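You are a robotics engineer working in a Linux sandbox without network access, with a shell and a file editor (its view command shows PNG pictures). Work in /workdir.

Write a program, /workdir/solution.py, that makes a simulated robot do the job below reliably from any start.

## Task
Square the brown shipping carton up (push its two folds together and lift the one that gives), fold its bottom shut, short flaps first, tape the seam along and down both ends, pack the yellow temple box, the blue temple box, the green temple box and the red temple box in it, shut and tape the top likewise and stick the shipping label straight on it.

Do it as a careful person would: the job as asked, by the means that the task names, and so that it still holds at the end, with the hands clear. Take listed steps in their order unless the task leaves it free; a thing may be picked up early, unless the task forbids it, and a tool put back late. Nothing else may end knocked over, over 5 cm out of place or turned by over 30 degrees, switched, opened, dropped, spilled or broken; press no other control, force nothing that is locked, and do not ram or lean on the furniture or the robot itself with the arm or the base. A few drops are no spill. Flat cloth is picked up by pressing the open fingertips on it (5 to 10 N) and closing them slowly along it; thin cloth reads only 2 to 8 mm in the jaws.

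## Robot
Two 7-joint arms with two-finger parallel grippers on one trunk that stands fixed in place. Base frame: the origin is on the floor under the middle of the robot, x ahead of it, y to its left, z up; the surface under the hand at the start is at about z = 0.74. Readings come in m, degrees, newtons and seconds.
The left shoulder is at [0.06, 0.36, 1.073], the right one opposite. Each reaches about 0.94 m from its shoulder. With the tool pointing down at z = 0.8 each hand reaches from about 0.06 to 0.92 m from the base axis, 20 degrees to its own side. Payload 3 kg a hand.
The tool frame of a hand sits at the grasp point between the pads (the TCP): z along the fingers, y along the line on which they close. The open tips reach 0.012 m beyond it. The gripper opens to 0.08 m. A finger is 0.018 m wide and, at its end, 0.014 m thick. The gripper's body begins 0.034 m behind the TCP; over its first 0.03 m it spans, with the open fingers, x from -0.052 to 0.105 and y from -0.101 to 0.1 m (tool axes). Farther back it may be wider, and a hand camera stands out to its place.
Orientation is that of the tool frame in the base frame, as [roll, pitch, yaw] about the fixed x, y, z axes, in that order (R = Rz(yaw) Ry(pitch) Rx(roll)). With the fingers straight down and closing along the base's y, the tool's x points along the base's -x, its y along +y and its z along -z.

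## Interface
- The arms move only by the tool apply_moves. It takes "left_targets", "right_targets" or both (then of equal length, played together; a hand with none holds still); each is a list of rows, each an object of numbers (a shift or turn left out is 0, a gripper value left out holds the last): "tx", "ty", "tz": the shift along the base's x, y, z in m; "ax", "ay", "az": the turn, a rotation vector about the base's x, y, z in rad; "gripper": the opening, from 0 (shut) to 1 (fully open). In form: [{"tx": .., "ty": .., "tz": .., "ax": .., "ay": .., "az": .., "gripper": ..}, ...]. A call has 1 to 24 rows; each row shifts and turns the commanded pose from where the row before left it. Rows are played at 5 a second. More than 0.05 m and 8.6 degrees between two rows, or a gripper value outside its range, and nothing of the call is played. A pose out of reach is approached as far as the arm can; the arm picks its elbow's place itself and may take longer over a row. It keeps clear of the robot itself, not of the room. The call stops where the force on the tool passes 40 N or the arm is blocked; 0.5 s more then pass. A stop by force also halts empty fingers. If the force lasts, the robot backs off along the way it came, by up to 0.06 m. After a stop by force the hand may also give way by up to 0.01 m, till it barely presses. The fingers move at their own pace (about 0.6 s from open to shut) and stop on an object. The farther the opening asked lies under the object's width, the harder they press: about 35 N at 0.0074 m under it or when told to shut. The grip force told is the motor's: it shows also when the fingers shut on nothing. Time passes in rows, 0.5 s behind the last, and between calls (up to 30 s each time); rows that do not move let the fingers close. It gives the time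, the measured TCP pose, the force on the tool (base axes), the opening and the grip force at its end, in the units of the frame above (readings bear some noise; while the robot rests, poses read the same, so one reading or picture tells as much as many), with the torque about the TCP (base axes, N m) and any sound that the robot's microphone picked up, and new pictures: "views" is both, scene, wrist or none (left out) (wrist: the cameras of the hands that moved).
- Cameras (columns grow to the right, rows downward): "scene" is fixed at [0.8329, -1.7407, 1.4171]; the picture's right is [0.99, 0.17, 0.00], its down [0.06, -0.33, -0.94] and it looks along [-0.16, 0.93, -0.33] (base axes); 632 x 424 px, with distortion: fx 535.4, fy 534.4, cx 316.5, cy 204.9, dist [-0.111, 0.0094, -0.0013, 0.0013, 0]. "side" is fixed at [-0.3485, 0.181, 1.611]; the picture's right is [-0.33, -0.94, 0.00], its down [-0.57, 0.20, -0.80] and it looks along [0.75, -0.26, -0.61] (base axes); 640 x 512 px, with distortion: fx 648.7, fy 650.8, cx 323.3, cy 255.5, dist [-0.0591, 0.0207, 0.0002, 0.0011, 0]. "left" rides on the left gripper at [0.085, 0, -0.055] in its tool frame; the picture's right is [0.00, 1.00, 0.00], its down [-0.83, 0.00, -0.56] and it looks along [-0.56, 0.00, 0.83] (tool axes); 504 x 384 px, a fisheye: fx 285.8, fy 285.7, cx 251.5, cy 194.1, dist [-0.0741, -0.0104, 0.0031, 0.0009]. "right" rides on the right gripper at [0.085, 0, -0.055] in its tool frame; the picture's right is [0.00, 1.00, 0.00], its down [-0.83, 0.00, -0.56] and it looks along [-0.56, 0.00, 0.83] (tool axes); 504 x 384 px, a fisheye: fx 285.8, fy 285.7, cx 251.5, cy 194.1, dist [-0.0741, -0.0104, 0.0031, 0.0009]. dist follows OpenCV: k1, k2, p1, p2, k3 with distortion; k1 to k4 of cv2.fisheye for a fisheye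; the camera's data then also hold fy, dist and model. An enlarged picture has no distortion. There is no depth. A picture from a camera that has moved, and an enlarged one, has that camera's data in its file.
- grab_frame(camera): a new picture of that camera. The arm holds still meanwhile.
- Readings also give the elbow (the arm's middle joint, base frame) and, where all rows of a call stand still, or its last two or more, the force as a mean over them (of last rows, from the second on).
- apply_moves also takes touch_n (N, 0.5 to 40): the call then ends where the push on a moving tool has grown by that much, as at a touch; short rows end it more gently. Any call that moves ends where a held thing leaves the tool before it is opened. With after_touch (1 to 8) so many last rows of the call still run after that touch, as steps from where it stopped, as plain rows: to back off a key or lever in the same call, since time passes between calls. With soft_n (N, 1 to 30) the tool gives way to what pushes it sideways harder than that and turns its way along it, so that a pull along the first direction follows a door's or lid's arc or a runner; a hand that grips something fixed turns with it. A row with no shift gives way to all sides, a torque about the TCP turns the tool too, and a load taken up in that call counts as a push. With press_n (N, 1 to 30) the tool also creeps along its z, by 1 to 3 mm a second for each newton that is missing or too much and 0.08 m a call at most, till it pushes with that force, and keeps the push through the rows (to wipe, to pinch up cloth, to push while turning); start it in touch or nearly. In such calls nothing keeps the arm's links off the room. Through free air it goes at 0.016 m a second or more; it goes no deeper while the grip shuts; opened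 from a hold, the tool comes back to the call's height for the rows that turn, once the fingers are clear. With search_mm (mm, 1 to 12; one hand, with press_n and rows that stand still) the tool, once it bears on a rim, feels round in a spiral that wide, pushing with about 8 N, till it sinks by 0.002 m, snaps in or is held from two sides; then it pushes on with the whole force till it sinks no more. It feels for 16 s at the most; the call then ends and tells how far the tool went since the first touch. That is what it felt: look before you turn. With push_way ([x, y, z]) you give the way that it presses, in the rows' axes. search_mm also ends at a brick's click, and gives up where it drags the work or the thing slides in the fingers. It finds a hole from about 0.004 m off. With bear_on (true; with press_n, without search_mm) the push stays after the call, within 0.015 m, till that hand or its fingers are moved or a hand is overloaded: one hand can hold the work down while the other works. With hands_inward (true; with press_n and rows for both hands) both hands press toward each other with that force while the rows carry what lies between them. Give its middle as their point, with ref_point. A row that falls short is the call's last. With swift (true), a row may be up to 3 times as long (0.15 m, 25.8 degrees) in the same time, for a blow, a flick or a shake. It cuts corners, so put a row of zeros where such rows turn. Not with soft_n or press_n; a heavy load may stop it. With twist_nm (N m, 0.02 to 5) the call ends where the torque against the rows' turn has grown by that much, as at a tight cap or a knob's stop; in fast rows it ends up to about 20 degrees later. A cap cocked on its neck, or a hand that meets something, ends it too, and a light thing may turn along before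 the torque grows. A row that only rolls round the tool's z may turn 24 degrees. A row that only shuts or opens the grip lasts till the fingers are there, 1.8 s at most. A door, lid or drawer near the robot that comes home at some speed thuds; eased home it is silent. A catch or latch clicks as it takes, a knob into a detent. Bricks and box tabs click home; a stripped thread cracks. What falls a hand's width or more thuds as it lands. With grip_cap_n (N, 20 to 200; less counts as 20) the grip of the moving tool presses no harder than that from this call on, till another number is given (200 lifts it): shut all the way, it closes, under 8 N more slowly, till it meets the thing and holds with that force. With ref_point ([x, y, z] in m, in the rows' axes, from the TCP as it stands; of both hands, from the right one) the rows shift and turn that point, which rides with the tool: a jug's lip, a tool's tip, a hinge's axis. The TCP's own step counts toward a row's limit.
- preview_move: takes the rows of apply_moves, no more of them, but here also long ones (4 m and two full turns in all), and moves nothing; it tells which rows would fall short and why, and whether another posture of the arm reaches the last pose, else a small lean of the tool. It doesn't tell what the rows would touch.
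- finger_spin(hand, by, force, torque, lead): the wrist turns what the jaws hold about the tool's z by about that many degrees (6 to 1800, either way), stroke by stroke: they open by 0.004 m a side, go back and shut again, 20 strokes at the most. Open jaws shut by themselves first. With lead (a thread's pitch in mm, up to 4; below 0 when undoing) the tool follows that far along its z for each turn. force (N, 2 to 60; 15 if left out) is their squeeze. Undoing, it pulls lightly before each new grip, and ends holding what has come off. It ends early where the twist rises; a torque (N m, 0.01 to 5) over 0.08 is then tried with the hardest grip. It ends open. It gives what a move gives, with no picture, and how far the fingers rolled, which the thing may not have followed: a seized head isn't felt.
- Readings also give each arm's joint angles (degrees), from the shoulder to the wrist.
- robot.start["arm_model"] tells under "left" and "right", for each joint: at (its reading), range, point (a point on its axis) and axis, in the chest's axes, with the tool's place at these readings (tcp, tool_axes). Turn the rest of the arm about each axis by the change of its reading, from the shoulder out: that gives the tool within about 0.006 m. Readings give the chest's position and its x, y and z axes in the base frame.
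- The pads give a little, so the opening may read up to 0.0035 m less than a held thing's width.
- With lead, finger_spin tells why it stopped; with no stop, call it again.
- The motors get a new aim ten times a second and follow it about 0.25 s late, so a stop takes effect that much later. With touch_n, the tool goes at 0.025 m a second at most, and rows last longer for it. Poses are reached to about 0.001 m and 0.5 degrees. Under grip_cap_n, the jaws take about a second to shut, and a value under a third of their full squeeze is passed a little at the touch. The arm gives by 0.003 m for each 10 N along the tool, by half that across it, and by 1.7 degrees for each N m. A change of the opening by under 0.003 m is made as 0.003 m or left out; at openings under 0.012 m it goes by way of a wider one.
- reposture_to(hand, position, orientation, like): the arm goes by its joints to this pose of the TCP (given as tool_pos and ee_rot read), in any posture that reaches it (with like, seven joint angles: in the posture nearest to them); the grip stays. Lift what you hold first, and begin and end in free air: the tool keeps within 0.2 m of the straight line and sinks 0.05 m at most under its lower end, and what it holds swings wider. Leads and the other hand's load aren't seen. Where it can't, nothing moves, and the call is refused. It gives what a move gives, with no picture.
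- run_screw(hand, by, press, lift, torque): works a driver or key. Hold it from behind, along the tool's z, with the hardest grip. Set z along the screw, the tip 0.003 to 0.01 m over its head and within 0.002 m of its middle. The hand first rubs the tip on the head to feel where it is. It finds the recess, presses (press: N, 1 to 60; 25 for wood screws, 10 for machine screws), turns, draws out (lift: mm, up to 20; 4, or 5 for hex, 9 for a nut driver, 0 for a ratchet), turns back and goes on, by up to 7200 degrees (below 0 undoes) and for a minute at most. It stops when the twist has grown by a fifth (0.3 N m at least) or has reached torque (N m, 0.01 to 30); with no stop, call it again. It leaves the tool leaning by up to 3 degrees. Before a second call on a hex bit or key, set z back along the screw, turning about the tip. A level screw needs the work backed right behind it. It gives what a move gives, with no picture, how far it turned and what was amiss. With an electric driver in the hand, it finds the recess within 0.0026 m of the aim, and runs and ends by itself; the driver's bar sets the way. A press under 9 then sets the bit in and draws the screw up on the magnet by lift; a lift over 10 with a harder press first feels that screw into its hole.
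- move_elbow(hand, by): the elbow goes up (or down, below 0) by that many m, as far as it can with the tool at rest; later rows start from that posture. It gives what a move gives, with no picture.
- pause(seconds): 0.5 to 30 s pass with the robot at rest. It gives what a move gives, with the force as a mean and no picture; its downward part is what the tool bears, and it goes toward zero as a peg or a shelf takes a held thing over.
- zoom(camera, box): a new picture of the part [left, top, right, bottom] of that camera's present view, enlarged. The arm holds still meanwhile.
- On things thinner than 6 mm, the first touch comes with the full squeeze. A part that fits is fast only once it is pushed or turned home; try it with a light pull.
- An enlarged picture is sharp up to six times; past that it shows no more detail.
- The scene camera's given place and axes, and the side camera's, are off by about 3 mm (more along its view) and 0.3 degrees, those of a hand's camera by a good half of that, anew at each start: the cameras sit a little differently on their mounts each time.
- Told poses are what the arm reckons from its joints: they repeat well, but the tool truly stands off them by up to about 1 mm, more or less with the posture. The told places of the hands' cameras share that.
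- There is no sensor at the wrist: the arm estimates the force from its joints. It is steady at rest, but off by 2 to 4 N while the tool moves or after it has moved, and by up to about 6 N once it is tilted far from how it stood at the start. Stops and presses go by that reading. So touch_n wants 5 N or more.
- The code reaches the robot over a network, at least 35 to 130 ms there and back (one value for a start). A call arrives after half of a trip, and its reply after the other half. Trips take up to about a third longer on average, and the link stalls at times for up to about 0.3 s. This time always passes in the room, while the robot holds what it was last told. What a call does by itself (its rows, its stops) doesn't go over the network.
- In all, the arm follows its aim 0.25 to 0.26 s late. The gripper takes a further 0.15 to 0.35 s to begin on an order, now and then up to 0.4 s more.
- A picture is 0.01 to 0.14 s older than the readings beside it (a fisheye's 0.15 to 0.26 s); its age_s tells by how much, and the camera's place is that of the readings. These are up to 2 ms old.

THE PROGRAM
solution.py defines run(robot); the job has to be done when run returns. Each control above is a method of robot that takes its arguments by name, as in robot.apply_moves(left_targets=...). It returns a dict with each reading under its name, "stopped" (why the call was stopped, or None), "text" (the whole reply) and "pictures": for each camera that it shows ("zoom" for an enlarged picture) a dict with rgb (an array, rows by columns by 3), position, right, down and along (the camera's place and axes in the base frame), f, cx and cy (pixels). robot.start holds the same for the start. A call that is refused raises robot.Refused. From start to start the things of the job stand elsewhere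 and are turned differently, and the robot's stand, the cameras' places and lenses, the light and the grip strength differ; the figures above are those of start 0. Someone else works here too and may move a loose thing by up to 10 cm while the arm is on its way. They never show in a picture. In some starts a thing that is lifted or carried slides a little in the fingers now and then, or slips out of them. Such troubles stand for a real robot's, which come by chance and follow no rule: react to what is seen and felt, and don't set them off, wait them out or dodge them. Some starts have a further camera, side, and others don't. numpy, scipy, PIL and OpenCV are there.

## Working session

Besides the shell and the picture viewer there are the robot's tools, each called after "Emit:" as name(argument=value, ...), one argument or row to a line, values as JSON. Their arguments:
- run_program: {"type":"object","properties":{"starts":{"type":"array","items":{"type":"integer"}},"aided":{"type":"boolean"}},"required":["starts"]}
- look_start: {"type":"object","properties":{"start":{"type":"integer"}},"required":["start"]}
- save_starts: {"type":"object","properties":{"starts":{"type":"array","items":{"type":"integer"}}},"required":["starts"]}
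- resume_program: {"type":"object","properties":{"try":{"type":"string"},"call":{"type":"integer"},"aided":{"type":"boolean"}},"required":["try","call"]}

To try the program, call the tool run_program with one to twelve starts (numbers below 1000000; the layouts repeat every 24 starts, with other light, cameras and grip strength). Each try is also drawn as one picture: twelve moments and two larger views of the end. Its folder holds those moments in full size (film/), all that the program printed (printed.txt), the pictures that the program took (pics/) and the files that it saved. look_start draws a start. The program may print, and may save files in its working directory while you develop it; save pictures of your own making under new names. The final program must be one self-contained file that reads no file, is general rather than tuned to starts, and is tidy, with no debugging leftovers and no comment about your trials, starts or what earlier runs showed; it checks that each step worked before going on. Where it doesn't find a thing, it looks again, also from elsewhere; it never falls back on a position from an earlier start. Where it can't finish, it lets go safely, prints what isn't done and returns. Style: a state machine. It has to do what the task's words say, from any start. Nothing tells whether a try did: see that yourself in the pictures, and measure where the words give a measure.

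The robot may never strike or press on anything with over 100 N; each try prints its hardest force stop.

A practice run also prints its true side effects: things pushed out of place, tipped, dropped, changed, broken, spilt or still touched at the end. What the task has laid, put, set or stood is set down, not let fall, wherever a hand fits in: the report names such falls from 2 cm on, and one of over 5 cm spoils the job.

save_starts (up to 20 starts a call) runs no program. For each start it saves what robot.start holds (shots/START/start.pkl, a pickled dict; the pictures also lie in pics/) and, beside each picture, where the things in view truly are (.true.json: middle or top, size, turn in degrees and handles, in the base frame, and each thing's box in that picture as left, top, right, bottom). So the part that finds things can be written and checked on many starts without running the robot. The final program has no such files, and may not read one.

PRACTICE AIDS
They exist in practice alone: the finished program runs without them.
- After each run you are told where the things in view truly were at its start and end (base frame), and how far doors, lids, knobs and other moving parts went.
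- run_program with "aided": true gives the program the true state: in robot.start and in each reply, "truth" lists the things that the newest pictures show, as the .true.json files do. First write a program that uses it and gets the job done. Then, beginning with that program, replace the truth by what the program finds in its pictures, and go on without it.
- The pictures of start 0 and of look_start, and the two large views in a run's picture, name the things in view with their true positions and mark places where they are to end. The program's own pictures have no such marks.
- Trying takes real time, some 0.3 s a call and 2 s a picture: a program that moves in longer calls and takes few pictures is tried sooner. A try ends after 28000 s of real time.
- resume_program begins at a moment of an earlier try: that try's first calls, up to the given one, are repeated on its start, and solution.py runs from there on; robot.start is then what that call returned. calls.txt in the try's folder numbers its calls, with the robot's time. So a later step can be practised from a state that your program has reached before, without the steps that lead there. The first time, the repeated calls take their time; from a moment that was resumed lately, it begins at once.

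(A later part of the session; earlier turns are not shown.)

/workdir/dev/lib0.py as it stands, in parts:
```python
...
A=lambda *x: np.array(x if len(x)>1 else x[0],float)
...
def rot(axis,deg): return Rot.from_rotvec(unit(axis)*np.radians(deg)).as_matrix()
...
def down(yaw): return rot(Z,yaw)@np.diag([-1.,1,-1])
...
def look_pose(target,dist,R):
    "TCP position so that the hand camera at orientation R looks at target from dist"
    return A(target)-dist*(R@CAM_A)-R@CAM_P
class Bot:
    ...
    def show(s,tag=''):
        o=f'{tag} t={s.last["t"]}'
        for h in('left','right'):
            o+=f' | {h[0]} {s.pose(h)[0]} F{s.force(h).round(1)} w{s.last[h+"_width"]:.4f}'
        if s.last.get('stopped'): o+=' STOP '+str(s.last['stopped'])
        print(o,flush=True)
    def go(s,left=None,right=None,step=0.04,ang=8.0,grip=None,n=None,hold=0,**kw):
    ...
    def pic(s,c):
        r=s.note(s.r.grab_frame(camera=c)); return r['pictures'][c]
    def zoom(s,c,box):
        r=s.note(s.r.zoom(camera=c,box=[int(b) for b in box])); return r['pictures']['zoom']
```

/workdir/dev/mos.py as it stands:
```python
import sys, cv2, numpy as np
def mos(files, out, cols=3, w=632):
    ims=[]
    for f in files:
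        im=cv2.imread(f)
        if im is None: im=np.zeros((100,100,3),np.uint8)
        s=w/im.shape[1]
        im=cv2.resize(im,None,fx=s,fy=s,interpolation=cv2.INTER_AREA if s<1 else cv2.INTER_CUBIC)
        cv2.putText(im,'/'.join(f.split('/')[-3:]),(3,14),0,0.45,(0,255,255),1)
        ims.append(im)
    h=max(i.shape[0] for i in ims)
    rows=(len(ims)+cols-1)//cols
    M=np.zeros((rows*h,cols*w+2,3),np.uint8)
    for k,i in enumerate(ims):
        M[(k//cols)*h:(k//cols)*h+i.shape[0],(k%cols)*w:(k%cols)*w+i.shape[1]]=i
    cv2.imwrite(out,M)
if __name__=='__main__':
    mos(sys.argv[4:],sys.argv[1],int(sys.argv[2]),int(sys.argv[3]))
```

View /workdir/dev/m.png

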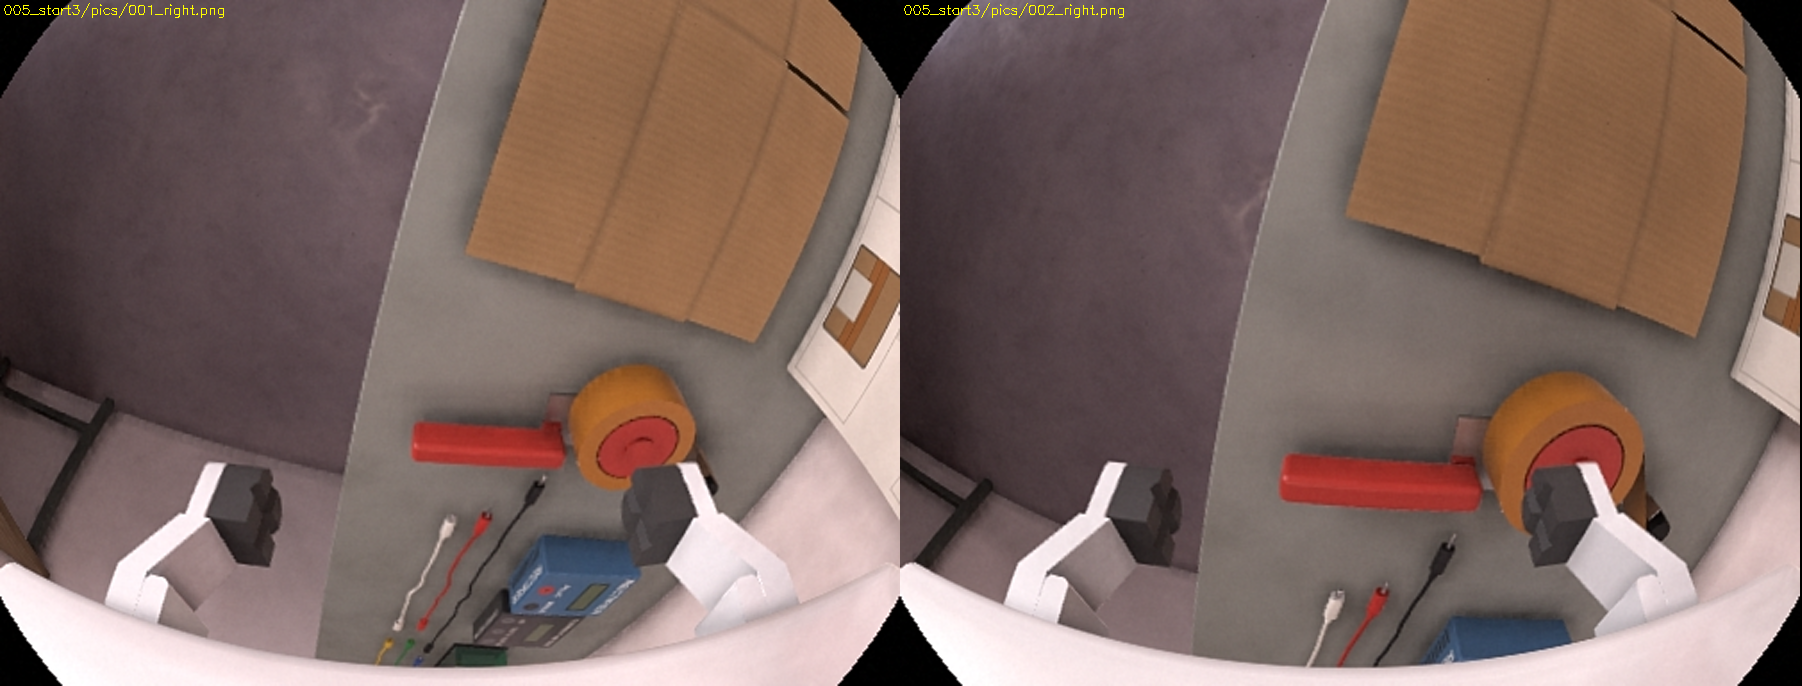

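```bash
cd /workdir; cat >> dev/lib0.py <<'E'

def project(cam,P):
    P=np.atleast_2d(A(P))-cam['position']
    c=np.column_stack([P@cam['right'],P@cam['down'],P@cam['along']])
    fy=cam.get('fy',cam['f']); m=cam.get('model')
    if m=='fisheye':
        r=np.hypot(c[:,0],c[:,1])+1e-12; th=np.arctan2(r,c[:,2]); k=cam['dist']
        d=th*(1+k[0]*th**2+k[1]*th**4+k[2]*th**6+k[3]*th**8)
        x,y=c[:,0]/r*d,c[:,1]/r*d
    else:
        x,y=c[:,0]/c[:,2],c[:,1]/c[:,2]
        if m=='radial':
            k=cam['dist']; r2=x*x+y*y; g=1+k[0]*r2+k[1]*r2**2+k[4]*r2**3
            x,y=x*g+2*k[2]*x*y+k[3]*(r2+2*x*x), y*g+k[2]*(r2+2*y*y)+2*k[3]*x*y
    return np.column_stack([cam['cx']+cam['f']*x,cam['cy']+fy*y])
def rays(cam,uv):
    uv=np.atleast_2d(A(uv)); fy=cam.get('fy',cam['f']); m=cam.get('model')
    x,y=(uv[:,0]-cam['cx'])/cam['f'],(uv[:,1]-cam['cy'])/fy
    if m=='fisheye':
        d=np.hypot(x,y)+1e-12; th=d.copy(); k=cam['dist']
        for _ in range(12): th=d/(1+k[0]*th**2+k[1]*th**4+k[2]*th**6+k[3]*th**8)
        c=np.column_stack([x/d*np.sin(th),y/d*np.sin(th),np.cos(th)])
    else:
        if m=='radial':
            k=cam['dist']; x0,y0=x.copy(),y.copy()
            for _ in range(12):
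                r2=x*x+y*y; g=1+k[0]*r2+k[1]*r2**2+k[4]*r2**3
                x,y=(x0-2*k[2]*x*y-k[3]*(r2+2*x*x))/g,(y0-k[2]*(r2+2*y*y)-2*k[3]*x*y)/g
        c=np.column_stack([x,y,np.ones_like(x)]); c/=np.linalg.norm(c,axis=1)[:,None]
    return c@np.array([cam['right'],cam['down'],cam['along']])
def onplane(cam,uv,z):
    d=rays(cam,uv); t=(z-cam['position'][2])/d[:,2]
    return cam['position']+d*t[:,None]
def loadcam(png):
    c=json.load(open(png[:-4]+'.json'))
    for k in('position','right','down','along','dist'):
        if k in c: c[k]=A(c[k])
    c['rgb']=cv2.imread(png)[:,:,::-1].copy(); return c
def ortho(cam,o,ex,ey,w,h,res):
    "picture of the plane through o; columns along ex, rows along ey"
    X,Y=np.meshgrid((np.arange(w)-w/2+.5)*res,(np.arange(h)-h/2+.5)*res)
    P=A(o)+X[...,None]*A(ex)+Y[...,None]*A(ey)
    uv=project(cam,P.reshape(-1,3)).reshape(h,w,2).astype(np.float32)
    return cv2.remap(cam['rgb'],uv[...,0],uv[...,1],cv2.INTER_CUBIC)
def zoom_at(b,c,cam,P,half):
    u,v=project(cam,P)[0]; H,W=cam['rgb'].shape[:2]
    hv=half*H/W
    u=np.clip(u,half,W-half); v=np.clip(v,hv,H-hv)
    return b.zoom(c,[u-half,v-hv,u+half,v+hv])

class Arm:
    def __init__(s,m,chest=(0,0,1.073)):
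        s.at=A(m['at']); s.lo,s.hi=A(m['range']).T; s.pt=A(m['point'])+A(chest); s.ax=A(m['axis'])
        s.ax/=np.linalg.norm(s.ax,axis=1)[:,None]
        s.tcp=A(m['tcp'])+A(chest); s.R=A(m['tool_axes']).T
        s.K=[np.array([[0,-a[2],a[1]],[a[2],0,-a[0]],[-a[1],a[0],0]]) for a in s.ax]
        s.K2=[k@k for k in s.K]
    def fk(s,q):
        R=np.eye(3); t=np.zeros(3); P=[];X=[]
        d=np.radians(A(q)-s.at)
        for i in range(7):
            P.append(R@s.pt[i]+t); X.append(R@s.ax[i])
            Q=np.eye(3)+np.sin(d[i])*s.K[i]+(1-np.cos(d[i]))*s.K2[i]
            t=t+R@(s.pt[i]-Q@s.pt[i]); R=R@Q
        return R@s.tcp+t,R@s.R,A(P),A(X)
    def ik(s,p,R,q0,margin=4,it=80,pull=None):
        q=A(q0).copy()
        for k in range(it):
            a,B,P,X=s.fk(q)
            e=np.r_[p-a,0.3*Rot.from_matrix(R@B.T).as_rotvec()]
            if np.linalg.norm(e)<2e-4 and (pull is None or k>15): break
            J=np.vstack([np.cross(X,a-P).T,0.3*X.T])
            act=np.ones(7)
            for _ in range(3):
                Ja=J*act; Ji=Ja.T@np.linalg.inv(Ja@Ja.T+4e-4*np.eye(6))
                dq=Ji@e
                if pull is not None and k<15: dq+=act*((np.eye(7)-Ji@Ja)@np.radians(pull-q))*0.3
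                dq=np.degrees(dq); dq*=min(1,20/(np.abs(dq).max()+1e-9))
                bad=((q+dq<s.lo+margin)&(dq<0)&(q<=s.lo+margin+1e-6))|((q+dq>s.hi-margin)&(dq>0)&(q>=s.hi-margin-1e-6))
                if not (bad&(act>0)).any(): break
                act[bad]=0
            q=np.clip(q+dq,s.lo+margin,s.hi-margin)
        return q,np.linalg.norm(e)
def arms():
    m=pickle.load(open('/workdir/shots/0/start.pkl','rb'))['arm_model']
    return {h:Arm(m[h]) for h in m}
E
cat > /tmp/t.py <<'E'
import sys; sys.path.insert(0,'/workdir/dev')
from lib0 import *
ar=arms(); a=ar['right']
print(a.fk([-4.5, 19.6, -4.0, 99.8, 1.7, 60.9, 20.8])[:2])
H=A(0.98,-0.36,0.77)
for yaw in (-60,-30,0,30,55,90):
  for pit in (-20,0,20,40):
    R=rot(Z,yaw)@rot([0,1,0],-pit)@down(0)
    p=look_pose(H,0.25,R)
    q,e=a.ik(p,R,a.at); print(yaw,pit,p,q.round(),round(e,4))
E
python3 /tmp/t.py
```

```text
(array([ 0.6995, -0.45  ,  1.0194]), array([[-0.8669,  0.4984, -0.0038],
       [ 0.4984,  0.8669,  0.0031],
       [ 0.0049,  0.0008, -1.    ]]))
-60 -20 [ 0.9798 -0.3597  0.9316] [-6. 78. 15. 15.  0. 91. 59.] 0.1354
-60 0 [ 0.9522 -0.3118  0.9217] [ 3. 70. -0. 30.  0. 75. 63.] 0.0808
-60 20 [ 0.9279 -0.2698  0.8935] [ 16.  71. -18.  36.  -2.  66.  71.] 0.0383
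-60 40 [ 0.9099 -0.2387  0.8505] [ 22.  88. -36.  18.  -4.  68.  83.] 0.0162
-30 -20 [ 0.9797 -0.3598  0.9316] [-4. 74.  9. 21. -0. 94. 30.] 0.1587
-30 0 [ 0.9318 -0.3322  0.9217] [ 2. 70.  0. 30. -0. 77. 32.] 0.0626
-30 20 [ 0.8898 -0.3079  0.8935] [  6.  58.  -1.  60. -15.  47.  44.] 0.0
-30 40 [ 0.8587 -0.2899  0.8505] [ 20.  53. -19.  83. -38.  18.  76.] 0.0
0 -20 [ 0.9796 -0.36    0.9316] [-0. 72.  0. 23. -0. 94.  0.] 0.1656
0 0 [ 0.9244 -0.36    0.9217] [-0. 69.  0. 31. -0. 77.  0.] 0.0557
0 20 [ 0.8758 -0.36    0.8935] [-2. 51.  3. 73. -4. 36.  2.] 0.0
0 40 [ 0.8399 -0.36    0.8505] [-1. 49.  0. 96. -7. -5.  6.] 0.0
30 -20 [ 0.9797 -0.3602  0.9316] [  4.  74.  -9.  21.   0.  94. -30.] 0.1589
30 0 [ 0.9318 -0.3878  0.9217] [ -2.  70.   0.  30.  -0.  77. -32.] 0.0627
30 20 [ 0.8898 -0.4121  0.8935] [-10.  58.   7.  60.   8.  46. -41.] 0.0
30 40 [ 0.8587 -0.4301  0.8505] [-25.  55.  26.  84.  26.  16. -69.] 0.0002
55 -20 [ 0.9798 -0.3603  0.9316] [  6.  77. -14.  16.  -1.  92. -54.] 0.1403
55 0 [ 0.9481 -0.4056  0.9217] [ -3.  70.   0.  30.  -0.  76. -58.] 0.0772
55 20 [ 0.9203 -0.4453  0.8935] [-15.  72.  18.  35.   1.  65. -66.] 0.0262
55 40 [ 0.8996 -0.4748  0.8505] [-20.  74.  15.  40.  29.  56. -86.] 0.0001
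90 -20 [ 0.98   -0.3604  0.9316] [  8.  76. -19.  21.  -0.  79. -87.] 0.1069
90 0 [ 0.98   -0.4156  0.9217] [ -3.  70.   0.  30.  -0.  73. -93.] 0.1051
90 20 [ 0.98   -0.4642  0.8935] [ -19.   66.   20.   45.    1.   64. -100.] 0.1091
90 40 [ 0.98   -0.5001  0.8505] [ -24.   84.   34.   23.    1.   80. -105.] 0.1406
```

```bash
cd /workdir; cat > solution.py <<'E'
import sys; sys.path.insert(0,'/workdir/dev')
from lib0 import *
def run(robot):
    b=Bot(robot)
    H=A(0.98,-0.36,0.77)
    G=A(0.945,-0.449,0.769)
    for yaw,pit,d,dz in ((0,15,0.3,0),(-45,30,0.25,0),(45,35,0.25,0)):
        R=rot(Z,yaw)@rot([0,1,0],-pit)@down(0)
        p=look_pose(H,d,R)+A(0,0,0.0)
        p[2]=max(p[2],0.9)
        r=b.go(right=(p,R),views='wrist'); b.show()
        cam=r['pictures']['right']
        zoom_at(b,'right',cam,H,60)
    sc=b.pic('side')
    b.go(right=(A(0.6,-0.4,1.0),down(0)))
    zoom_at(b,'side',sc,G,110)
    zoom_at(b,'side',sc,H,55)
    zoom_at(b,'scene',robot.start['pictures']['scene'],H,50)
E
```

```text
(no output)
```

Emit:
run_program(
  starts=[3],
)

```text
start 3: the program ran to its end; ended at 11 s after 11 calls; force stops 0; side effects: none; picture: runs/006_start3/film.png
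truly, at the start (base frame, m): brown shipping carton middle [0.645, -0.168, 0.742], turned -45.0 degrees; yellow temple box middle [0.457, -0.094, 0.757], turned 47.0 degrees; brown shipping carton inside top [0.613, -0.2, 0.828], turned -45.0 degrees; blue temple box middle [0.401, -0.038, 0.757], turned 43.0 degrees; green temple box middle [0.564, 0.012, 0.757], turned 46.0 degrees; red temple box middle [0.507, 0.068, 0.757], turned 43.0 degrees; shipping label middle [0.634, 0.139, 0.815], turned -45.0 degrees; label feeder middle [0.653, 0.158, 0.777], turned -45.0 degrees; brown shipping carton left bottom flap middle [0.556, -0.207, 0.749], turned to 0.0 degrees (shut 90.0, open 0.0); brown shipping carton front bottom flap middle [0.578, -0.235, 0.742], turned to 0.0 degrees (shut 90.0, open 0.0); brown shipping carton left wall middle [0.62, -0.144, 0.749], turned to 2.0 degrees (shut 90.0, open 0.0); brown shipping carton back bottom flap middle [0.699, -0.355, 0.752], turned to 0.0 degrees (shut 90.0, open 0.0); brown shipping carton left top flap middle [0.684, -0.08, 0.749], turned to 0.0 degrees (shut 90.0, open 0.0); brown shipping carton front top flap middle [0.711, -0.102, 0.742], turned to 0.0 degrees (shut 90.0, open 0.0); brown shipping carton right bottom flap middle [0.726, -0.377, 0.745], turned to -0.0 degrees (shut 90.0, open 0.0); brown shipping carton back wall middle [0.765, -0.289, 0.752], turned to 178.0 degrees (shut 90.0, open 0.0)
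truly, at the end (base frame, m): brown shipping carton middle [0.645, -0.168, 0.742], turned -45.0 degrees; yellow temple box middle [0.457, -0.094, 0.757], turned 47.0 degrees; brown shipping carton inside top [0.613, -0.2, 0.828], turned -45.0 degrees; blue temple box middle [0.401, -0.038, 0.757], turned 43.0 degrees; green temple box middle [0.564, 0.012, 0.757], turned 46.0 degrees; red temple box middle [0.507, 0.068, 0.757], turned 43.0 degrees; shipping label middle [0.634, 0.139, 0.815], turned -45.0 degrees; label feeder middle [0.653, 0.158, 0.777], turned -45.0 degrees; brown shipping carton back bottom flap middle [0.699, -0.355, 0.752], turned to 0.0 degrees (shut 90.0, open 0.0); brown shipping carton right bottom flap middle [0.726, -0.377, 0.745], turned to -0.0 degrees (shut 90.0, open 0.0); brown shipping carton front bottom flap middle [0.578, -0.235, 0.742], turned to 0.0 degrees (shut 90.0, open 0.0); brown shipping carton back wall middle [0.765, -0.289, 0.752], turned to 178.0 degrees (shut 90.0, open 0.0); brown shipping carton left bottom flap middle [0.556, -0.207, 0.749], turned to 0.0 degrees (shut 90.0, open 0.0); brown shipping carton left wall middle [0.62, -0.144, 0.749], turned to 2.0 degrees (shut 90.0, open 0.0); brown shipping carton back top flap middle [0.831, -0.222, 0.752], turned to 0.0 degrees (shut 90.0, open 0.0); brown shipping carton right top flap middle [0.853, -0.25, 0.745], turned to -0.0 degrees (shut 90.0, open 0.0)
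truly, parts that move: brown shipping carton left bottom flap turns from 90 (shut) to 0 (open) degrees: 0 at the start, 0 to 0 on the way, 0 at the end; brown shipping carton front bottom flap turns from 90 (shut) to 0 (open) degrees: 0 at the start, 0 to 0 on the way, 0 at the end; brown shipping carton left wall turns from 90 (shut) to 0 (open) degrees: 2 at the start, 2 to 2 on the way, 2 at the end; brown shipping carton back bottom flap turns from 90 (shut) to 0 (open) degrees: 0 at the start, 0 to 0 on the way, 0 at the end; brown shipping carton left top flap turns from 90 (shut) to 0 (open) degrees: 0 at the start, 0 to 0 on the way, 0 at the end; brown shipping carton front top flap turns from 90 (shut) to 0 (open) degrees: 0 at the start, 0 to 0 on the way, 0 at the end; brown shipping carton right bottom flap turns from 90 (shut) to 0 (open) degrees: -0 at the start, -0 to -0 on the way, -0 at the end; brown shipping carton back wall turns from 90 (shut) to 0 (open) degrees: 178 at the start, 178 to 178 on the way, 178 at the end
 t=3.0 | l [0.506  0.1841 0.9805] F[ 0.   0.1 -0.8] w0.0799 | r [ 0.8485 -0.3603  0.9347] F[-0.7 -0.2 -0.3] w0.0799
 t=4.8 | l [0.5057 0.1843 0.9805] F[ 0.9 -0.5 -0.9] w0.0799 | r [ 0.8919 -0.273   0.9009] F[ 2.8 -2.1  2.1] w0.0799
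 t=7.9 | l [0.5056 0.1844 0.9806] F[ 0.5 -0.9 -2. ] w0.0799 | r [ 0.8858 -0.453   0.9009] F[ 1.6 -0.7  0.6] w0.0799
```

```bash
cd /workdir; d=$(ls -d runs/* | tail -1); python3 dev/mos.py dev/m.png 3 632 $d/pics/*zoom.png
```

```text
(no output)
```

View /workdir/dev/m.png

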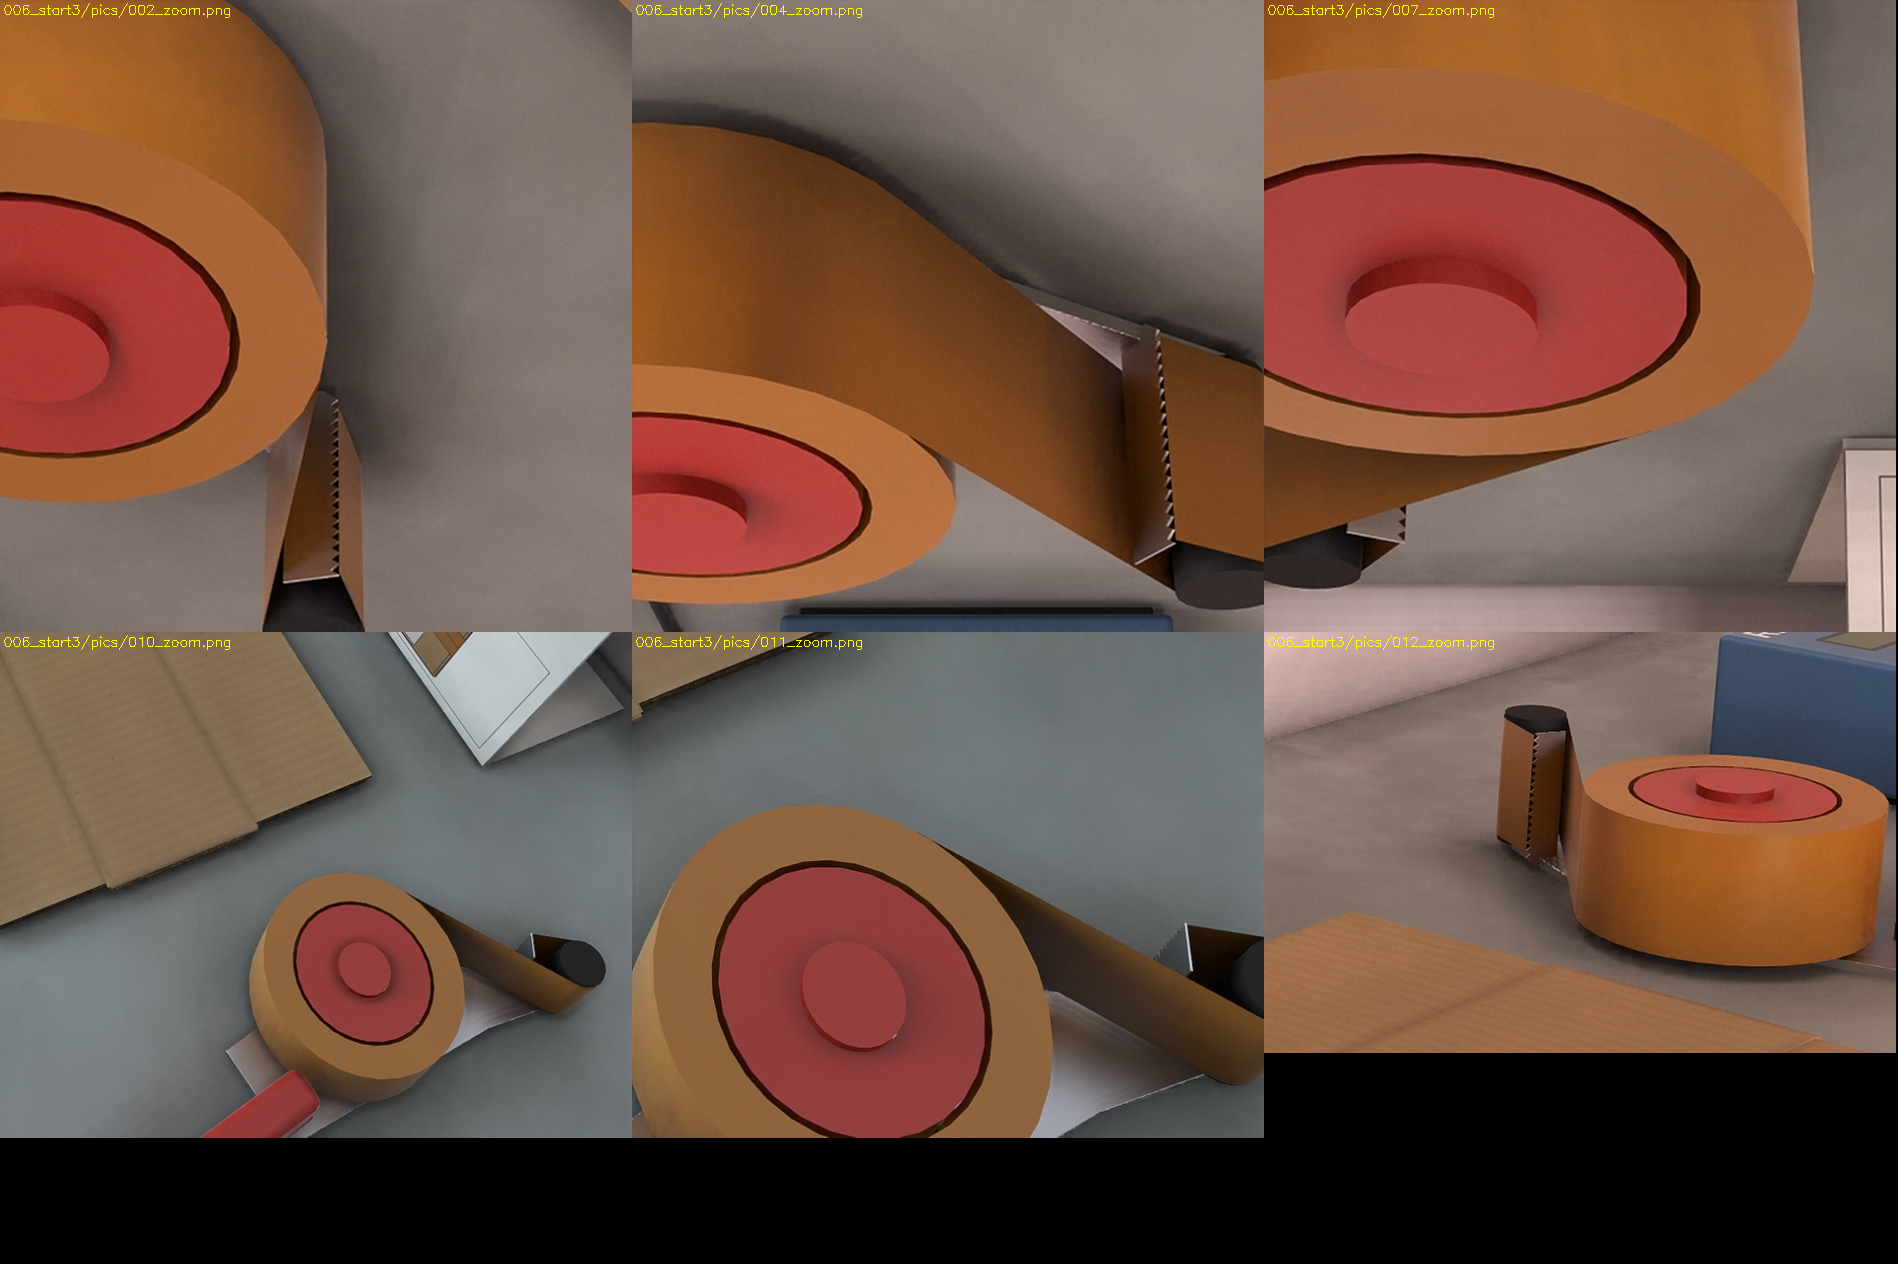

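```bash
cd /workdir; ls runs/006_start3/pics; cat > /tmp/t.py <<'E'
import sys; sys.path.insert(0,'/workdir/dev')
from lib0 import *
out=[]
yaw=np.radians(60.6)
ex=A(np.cos(yaw),np.sin(yaw),0); ey=A(np.sin(yaw),-np.cos(yaw),0)
for f,z in (('runs/006_start3/pics/010_zoom.png',0.794),('runs/006_start3/pics/003_right.png',0.794),('runs/005_start3/pics/002_right.png',0.784)):
    c=loadcam(f)
    o=A(0.906,-0.536,z)+ex*0.09
    im=ortho(c,o,ex,ey,1440,600,0.00025)
    for x in range(-80,280,20):
        px=int(720+(x-90)*4); cv2.line(im,(px,0),(px,600),(255,255,255) if x else (0,255,0),1); cv2.putText(im,str(x),(px+2,12),0,0.45,(0,255,255))
    for y in range(-60,80,20):
        py=int(300+y*4); cv2.line(im,(0,py),(1440,py),(255,255,255) if y else (0,255,0),1); cv2.putText(im,str(y),(2,py-2),0,0.45,(0,255,255))
    out.append(im)
cv2.imwrite('dev/m.png',np.vstack(out)[:,:,::-1])
E
python3 /tmp/t.py
```

```text
000_left.json
000_left.png
000_right.json
000_right.png
000_scene.json
000_scene.png
000_side.json
000_side.png
001_right.json
001_right.png
002_zoom.json
002_zoom.png
003_right.json
003_right.png
004_zoom.json
004_zoom.png
005_right.json
005_right.png
007_zoom.json
007_zoom.png
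008_side.json
008_side.png
010_zoom.json
010_zoom.png
011_zoom.json
011_zoom.png
012_zoom.json
012_zoom.png
```

View /workdir/dev/m.png

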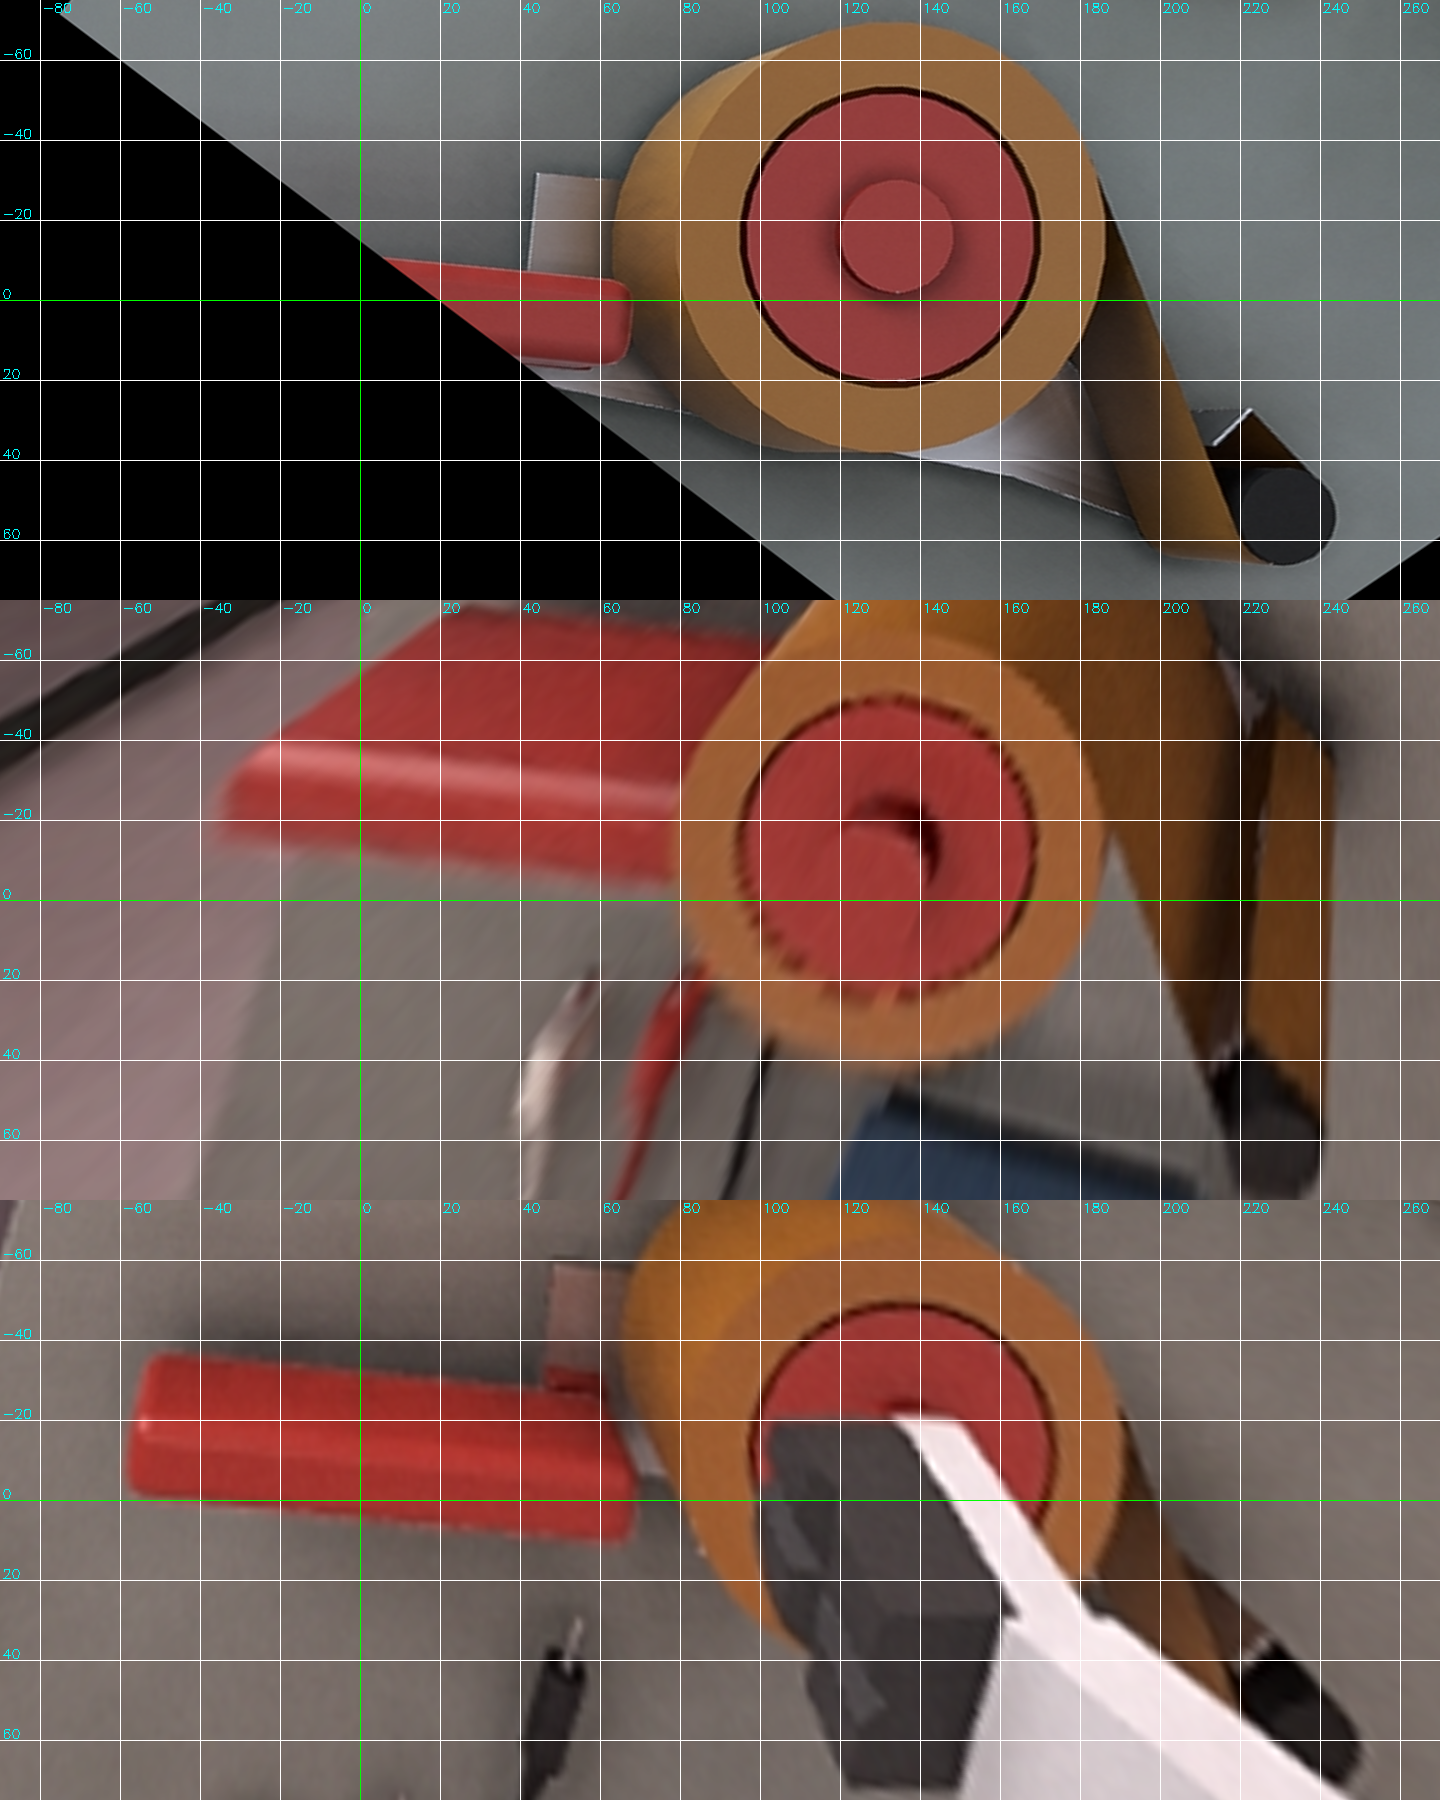

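```bash
cd /workdir
cat > solution.py <<'E'
import sys; sys.path.insert(0,'/workdir/dev')
from lib0 import *
def run(robot):
    b=Bot(robot)
    sc=robot.start['pictures']['scene']
    P=A(0.55,-0.12,1.0)
    b.go(left=(A(0.5,0.35,1.05),None))
    for yaw,g in ((0,1),(90,1),(45,0),(0,0),(-90,0)):
        b.go(right=(P,down(yaw-2),g),hold=3); b.show()
        zoom_at(b,'scene',sc,P+A(0,0,0.07),130)
        if yaw in(0,90): zoom_at(b,'scene',sc,P+A(0,0,0.02),50)
E
```

```text
(no output)
```

Emit:
run_program(
  starts=[2],
  aided=true,
)

```text
start 2: the program ran to its end; ended at 17 s after 14 calls; force stops 1, the hardest at 40 N; side effects: none; picture: runs/007_start2/film.png
truly, at the start (base frame, m): brown shipping carton middle [0.645, -0.168, 0.742], turned -45.0 degrees; yellow temple box middle [0.473, -0.083, 0.757], turned -141.0 degrees; brown shipping carton inside top [0.613, -0.2, 0.828], turned -45.0 degrees; blue temple box middle [0.378, -0.023, 0.757], turned -103.0 degrees; green temple box middle [0.564, 0.012, 0.757], turned 46.0 degrees; red temple box middle [0.538, 0.08, 0.757], turned -135.0 degrees; shipping label middle [0.634, 0.139, 0.815], turned -45.0 degrees; label feeder middle [0.653, 0.158, 0.777], turned -45.0 degrees; brown shipping carton left bottom flap middle [0.556, -0.207, 0.749], turned to 0.0 degrees (shut 90.0, open 0.0); brown shipping carton front bottom flap middle [0.578, -0.235, 0.742], turned to 0.0 degrees (shut 90.0, open 0.0); brown shipping carton left wall middle [0.62, -0.144, 0.749], turned to 2.0 degrees (shut 90.0, open 0.0); brown shipping carton left top flap middle [0.684, -0.08, 0.749], turned to 0.0 degrees (shut 90.0, open 0.0); brown shipping carton back bottom flap middle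 [0.699, -0.355, 0.752], turned to 0.0 degrees (shut 90.0, open 0.0); brown shipping carton front top flap middle [0.711, -0.102, 0.742], turned to 0.0 degrees (shut 90.0, open 0.0); brown shipping carton right bottom flap middle [0.726, -0.377, 0.745], turned to -0.0 degrees (shut 90.0, open 0.0); brown shipping carton back wall middle [0.765, -0.289, 0.752], turned to 178.0 degrees (shut 90.0, open 0.0)
truly, at the end (base frame, m): brown shipping carton middle [0.645, -0.168, 0.742], turned -45.0 degrees; yellow temple box middle [0.473, -0.083, 0.757], turned -141.0 degrees; brown shipping carton inside top [0.613, -0.2, 0.828], turned -45.0 degrees; blue temple box middle [0.378, -0.023, 0.757], turned -103.0 degrees; green temple box middle [0.564, 0.012, 0.757], turned 46.0 degrees; red temple box middle [0.538, 0.08, 0.757], turned -135.0 degrees; shipping label middle [0.634, 0.139, 0.815], turned -45.0 degrees; brown shipping carton left wall middle [0.62, -0.144, 0.749], turned to 2.0 degrees (shut 90.0, open 0.0); brown shipping carton left bottom flap middle [0.556, -0.207, 0.749], turned to 0.0 degrees (shut 90.0, open 0.0); brown shipping carton front bottom flap middle [0.578, -0.235, 0.742], turned to 0.0 degrees (shut 90.0, open 0.0); brown shipping carton left top flap middle [0.684, -0.08, 0.749], turned to 0.0 degrees (shut 90.0, open 0.0); brown shipping carton front top flap middle [0.711, -0.102, 0.742], turned to 0.0 degrees (shut 90.0, open 0.0); label feeder middle [0.653, 0.158, 0.777], turned -45.0 degrees; brown shipping carton back wall middle [0.765, -0.289, 0.752], turned to 178.0 degrees (shut 90.0, open 0.0); brown shipping carton back bottom flap middle [0.699, -0.355, 0.752], turned to 0.0 degrees (shut 90.0, open 0.0); carton leaflet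 middle [0.902, -0.046, 0.888], turned -45.0 degrees
truly, parts that move: brown shipping carton left bottom flap turns from 90 (shut) to 0 (open) degrees: 0 at the start, 0 to 0 on the way, 0 at the end; brown shipping carton front bottom flap turns from 90 (shut) to 0 (open) degrees: 0 at the start, 0 to 0 on the way, 0 at the end; brown shipping carton left wall turns from 90 (shut) to 0 (open) degrees: 2 at the start, 2 to 2 on the way, 2 at the end; brown shipping carton left top flap turns from 90 (shut) to 0 (open) degrees: 0 at the start, 0 to 0 on the way, 0 at the end; brown shipping carton back bottom flap turns from 90 (shut) to 0 (open) degrees: 0 at the start, 0 to 0 on the way, 0 at the end; brown shipping carton front top flap turns from 90 (shut) to 0 (open) degrees: 0 at the start, 0 to 0 on the way, 0 at the end; brown shipping carton right bottom flap turns from 90 (shut) to 0 (open) degrees: -0 at the start, -0 to -0 on the way, -0 at the end; brown shipping carton back wall turns from 90 (shut) to 0 (open) degrees: 178 at the start, 178 to 178 on the way, 178 at the end
 t=4.4 | l [0.5021 0.332  1.0494] F[-0.5 -1.7 -1.5] w0.0800 | r [ 0.5506 -0.12    0.9999] F[1.1 1.  0.6] w0.0800
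 t=8.1 | l [0.5021 0.3319 1.0494] F[-0.2 -1.5 -1.7] w0.0800 | r [ 0.5506 -0.1199  1.0001] F[ 1.9 -0.4  1.3] w0.0800
 t=10.6 | l [0.5021 0.3319 1.0494] F[ 0.  -1.6 -1.6] w0.0800 | r [ 0.5506 -0.12    1.0003] F[1.5 0.5 0.9] w0.0000
 t=13.1 | l [0.5021 0.3319 1.0494] F[ 0.  -1.6 -1.7] w0.0800 | r [ 0.5506 -0.1201  1.0004] F[ 1.4 -0.4  1.5] w0.0000
 t=16.8 | l [0.5021 0.3319 1.0494] F[ 0.1 -1.4 -1.6] w0.0800 | r [ 0.5503 -0.1197  1.0004] F[0.4 0.3 0.6] w0.0000
```

```bash
cd /workdir; d=$(ls -d runs/* | tail -1); python3 dev/mos.py dev/m.png 3 632 $d/pics/*zoom.png; ls $d/pics/*zoom.png
```

```text
runs/007_start2/pics/003_zoom.png
runs/007_start2/pics/004_zoom.png
runs/007_start2/pics/007_zoom.png
runs/007_start2/pics/008_zoom.png
runs/007_start2/pics/010_zoom.png
runs/007_start2/pics/012_zoom.png
runs/007_start2/pics/014_zoom.png
runs/007_start2/pics/016_zoom.png
```

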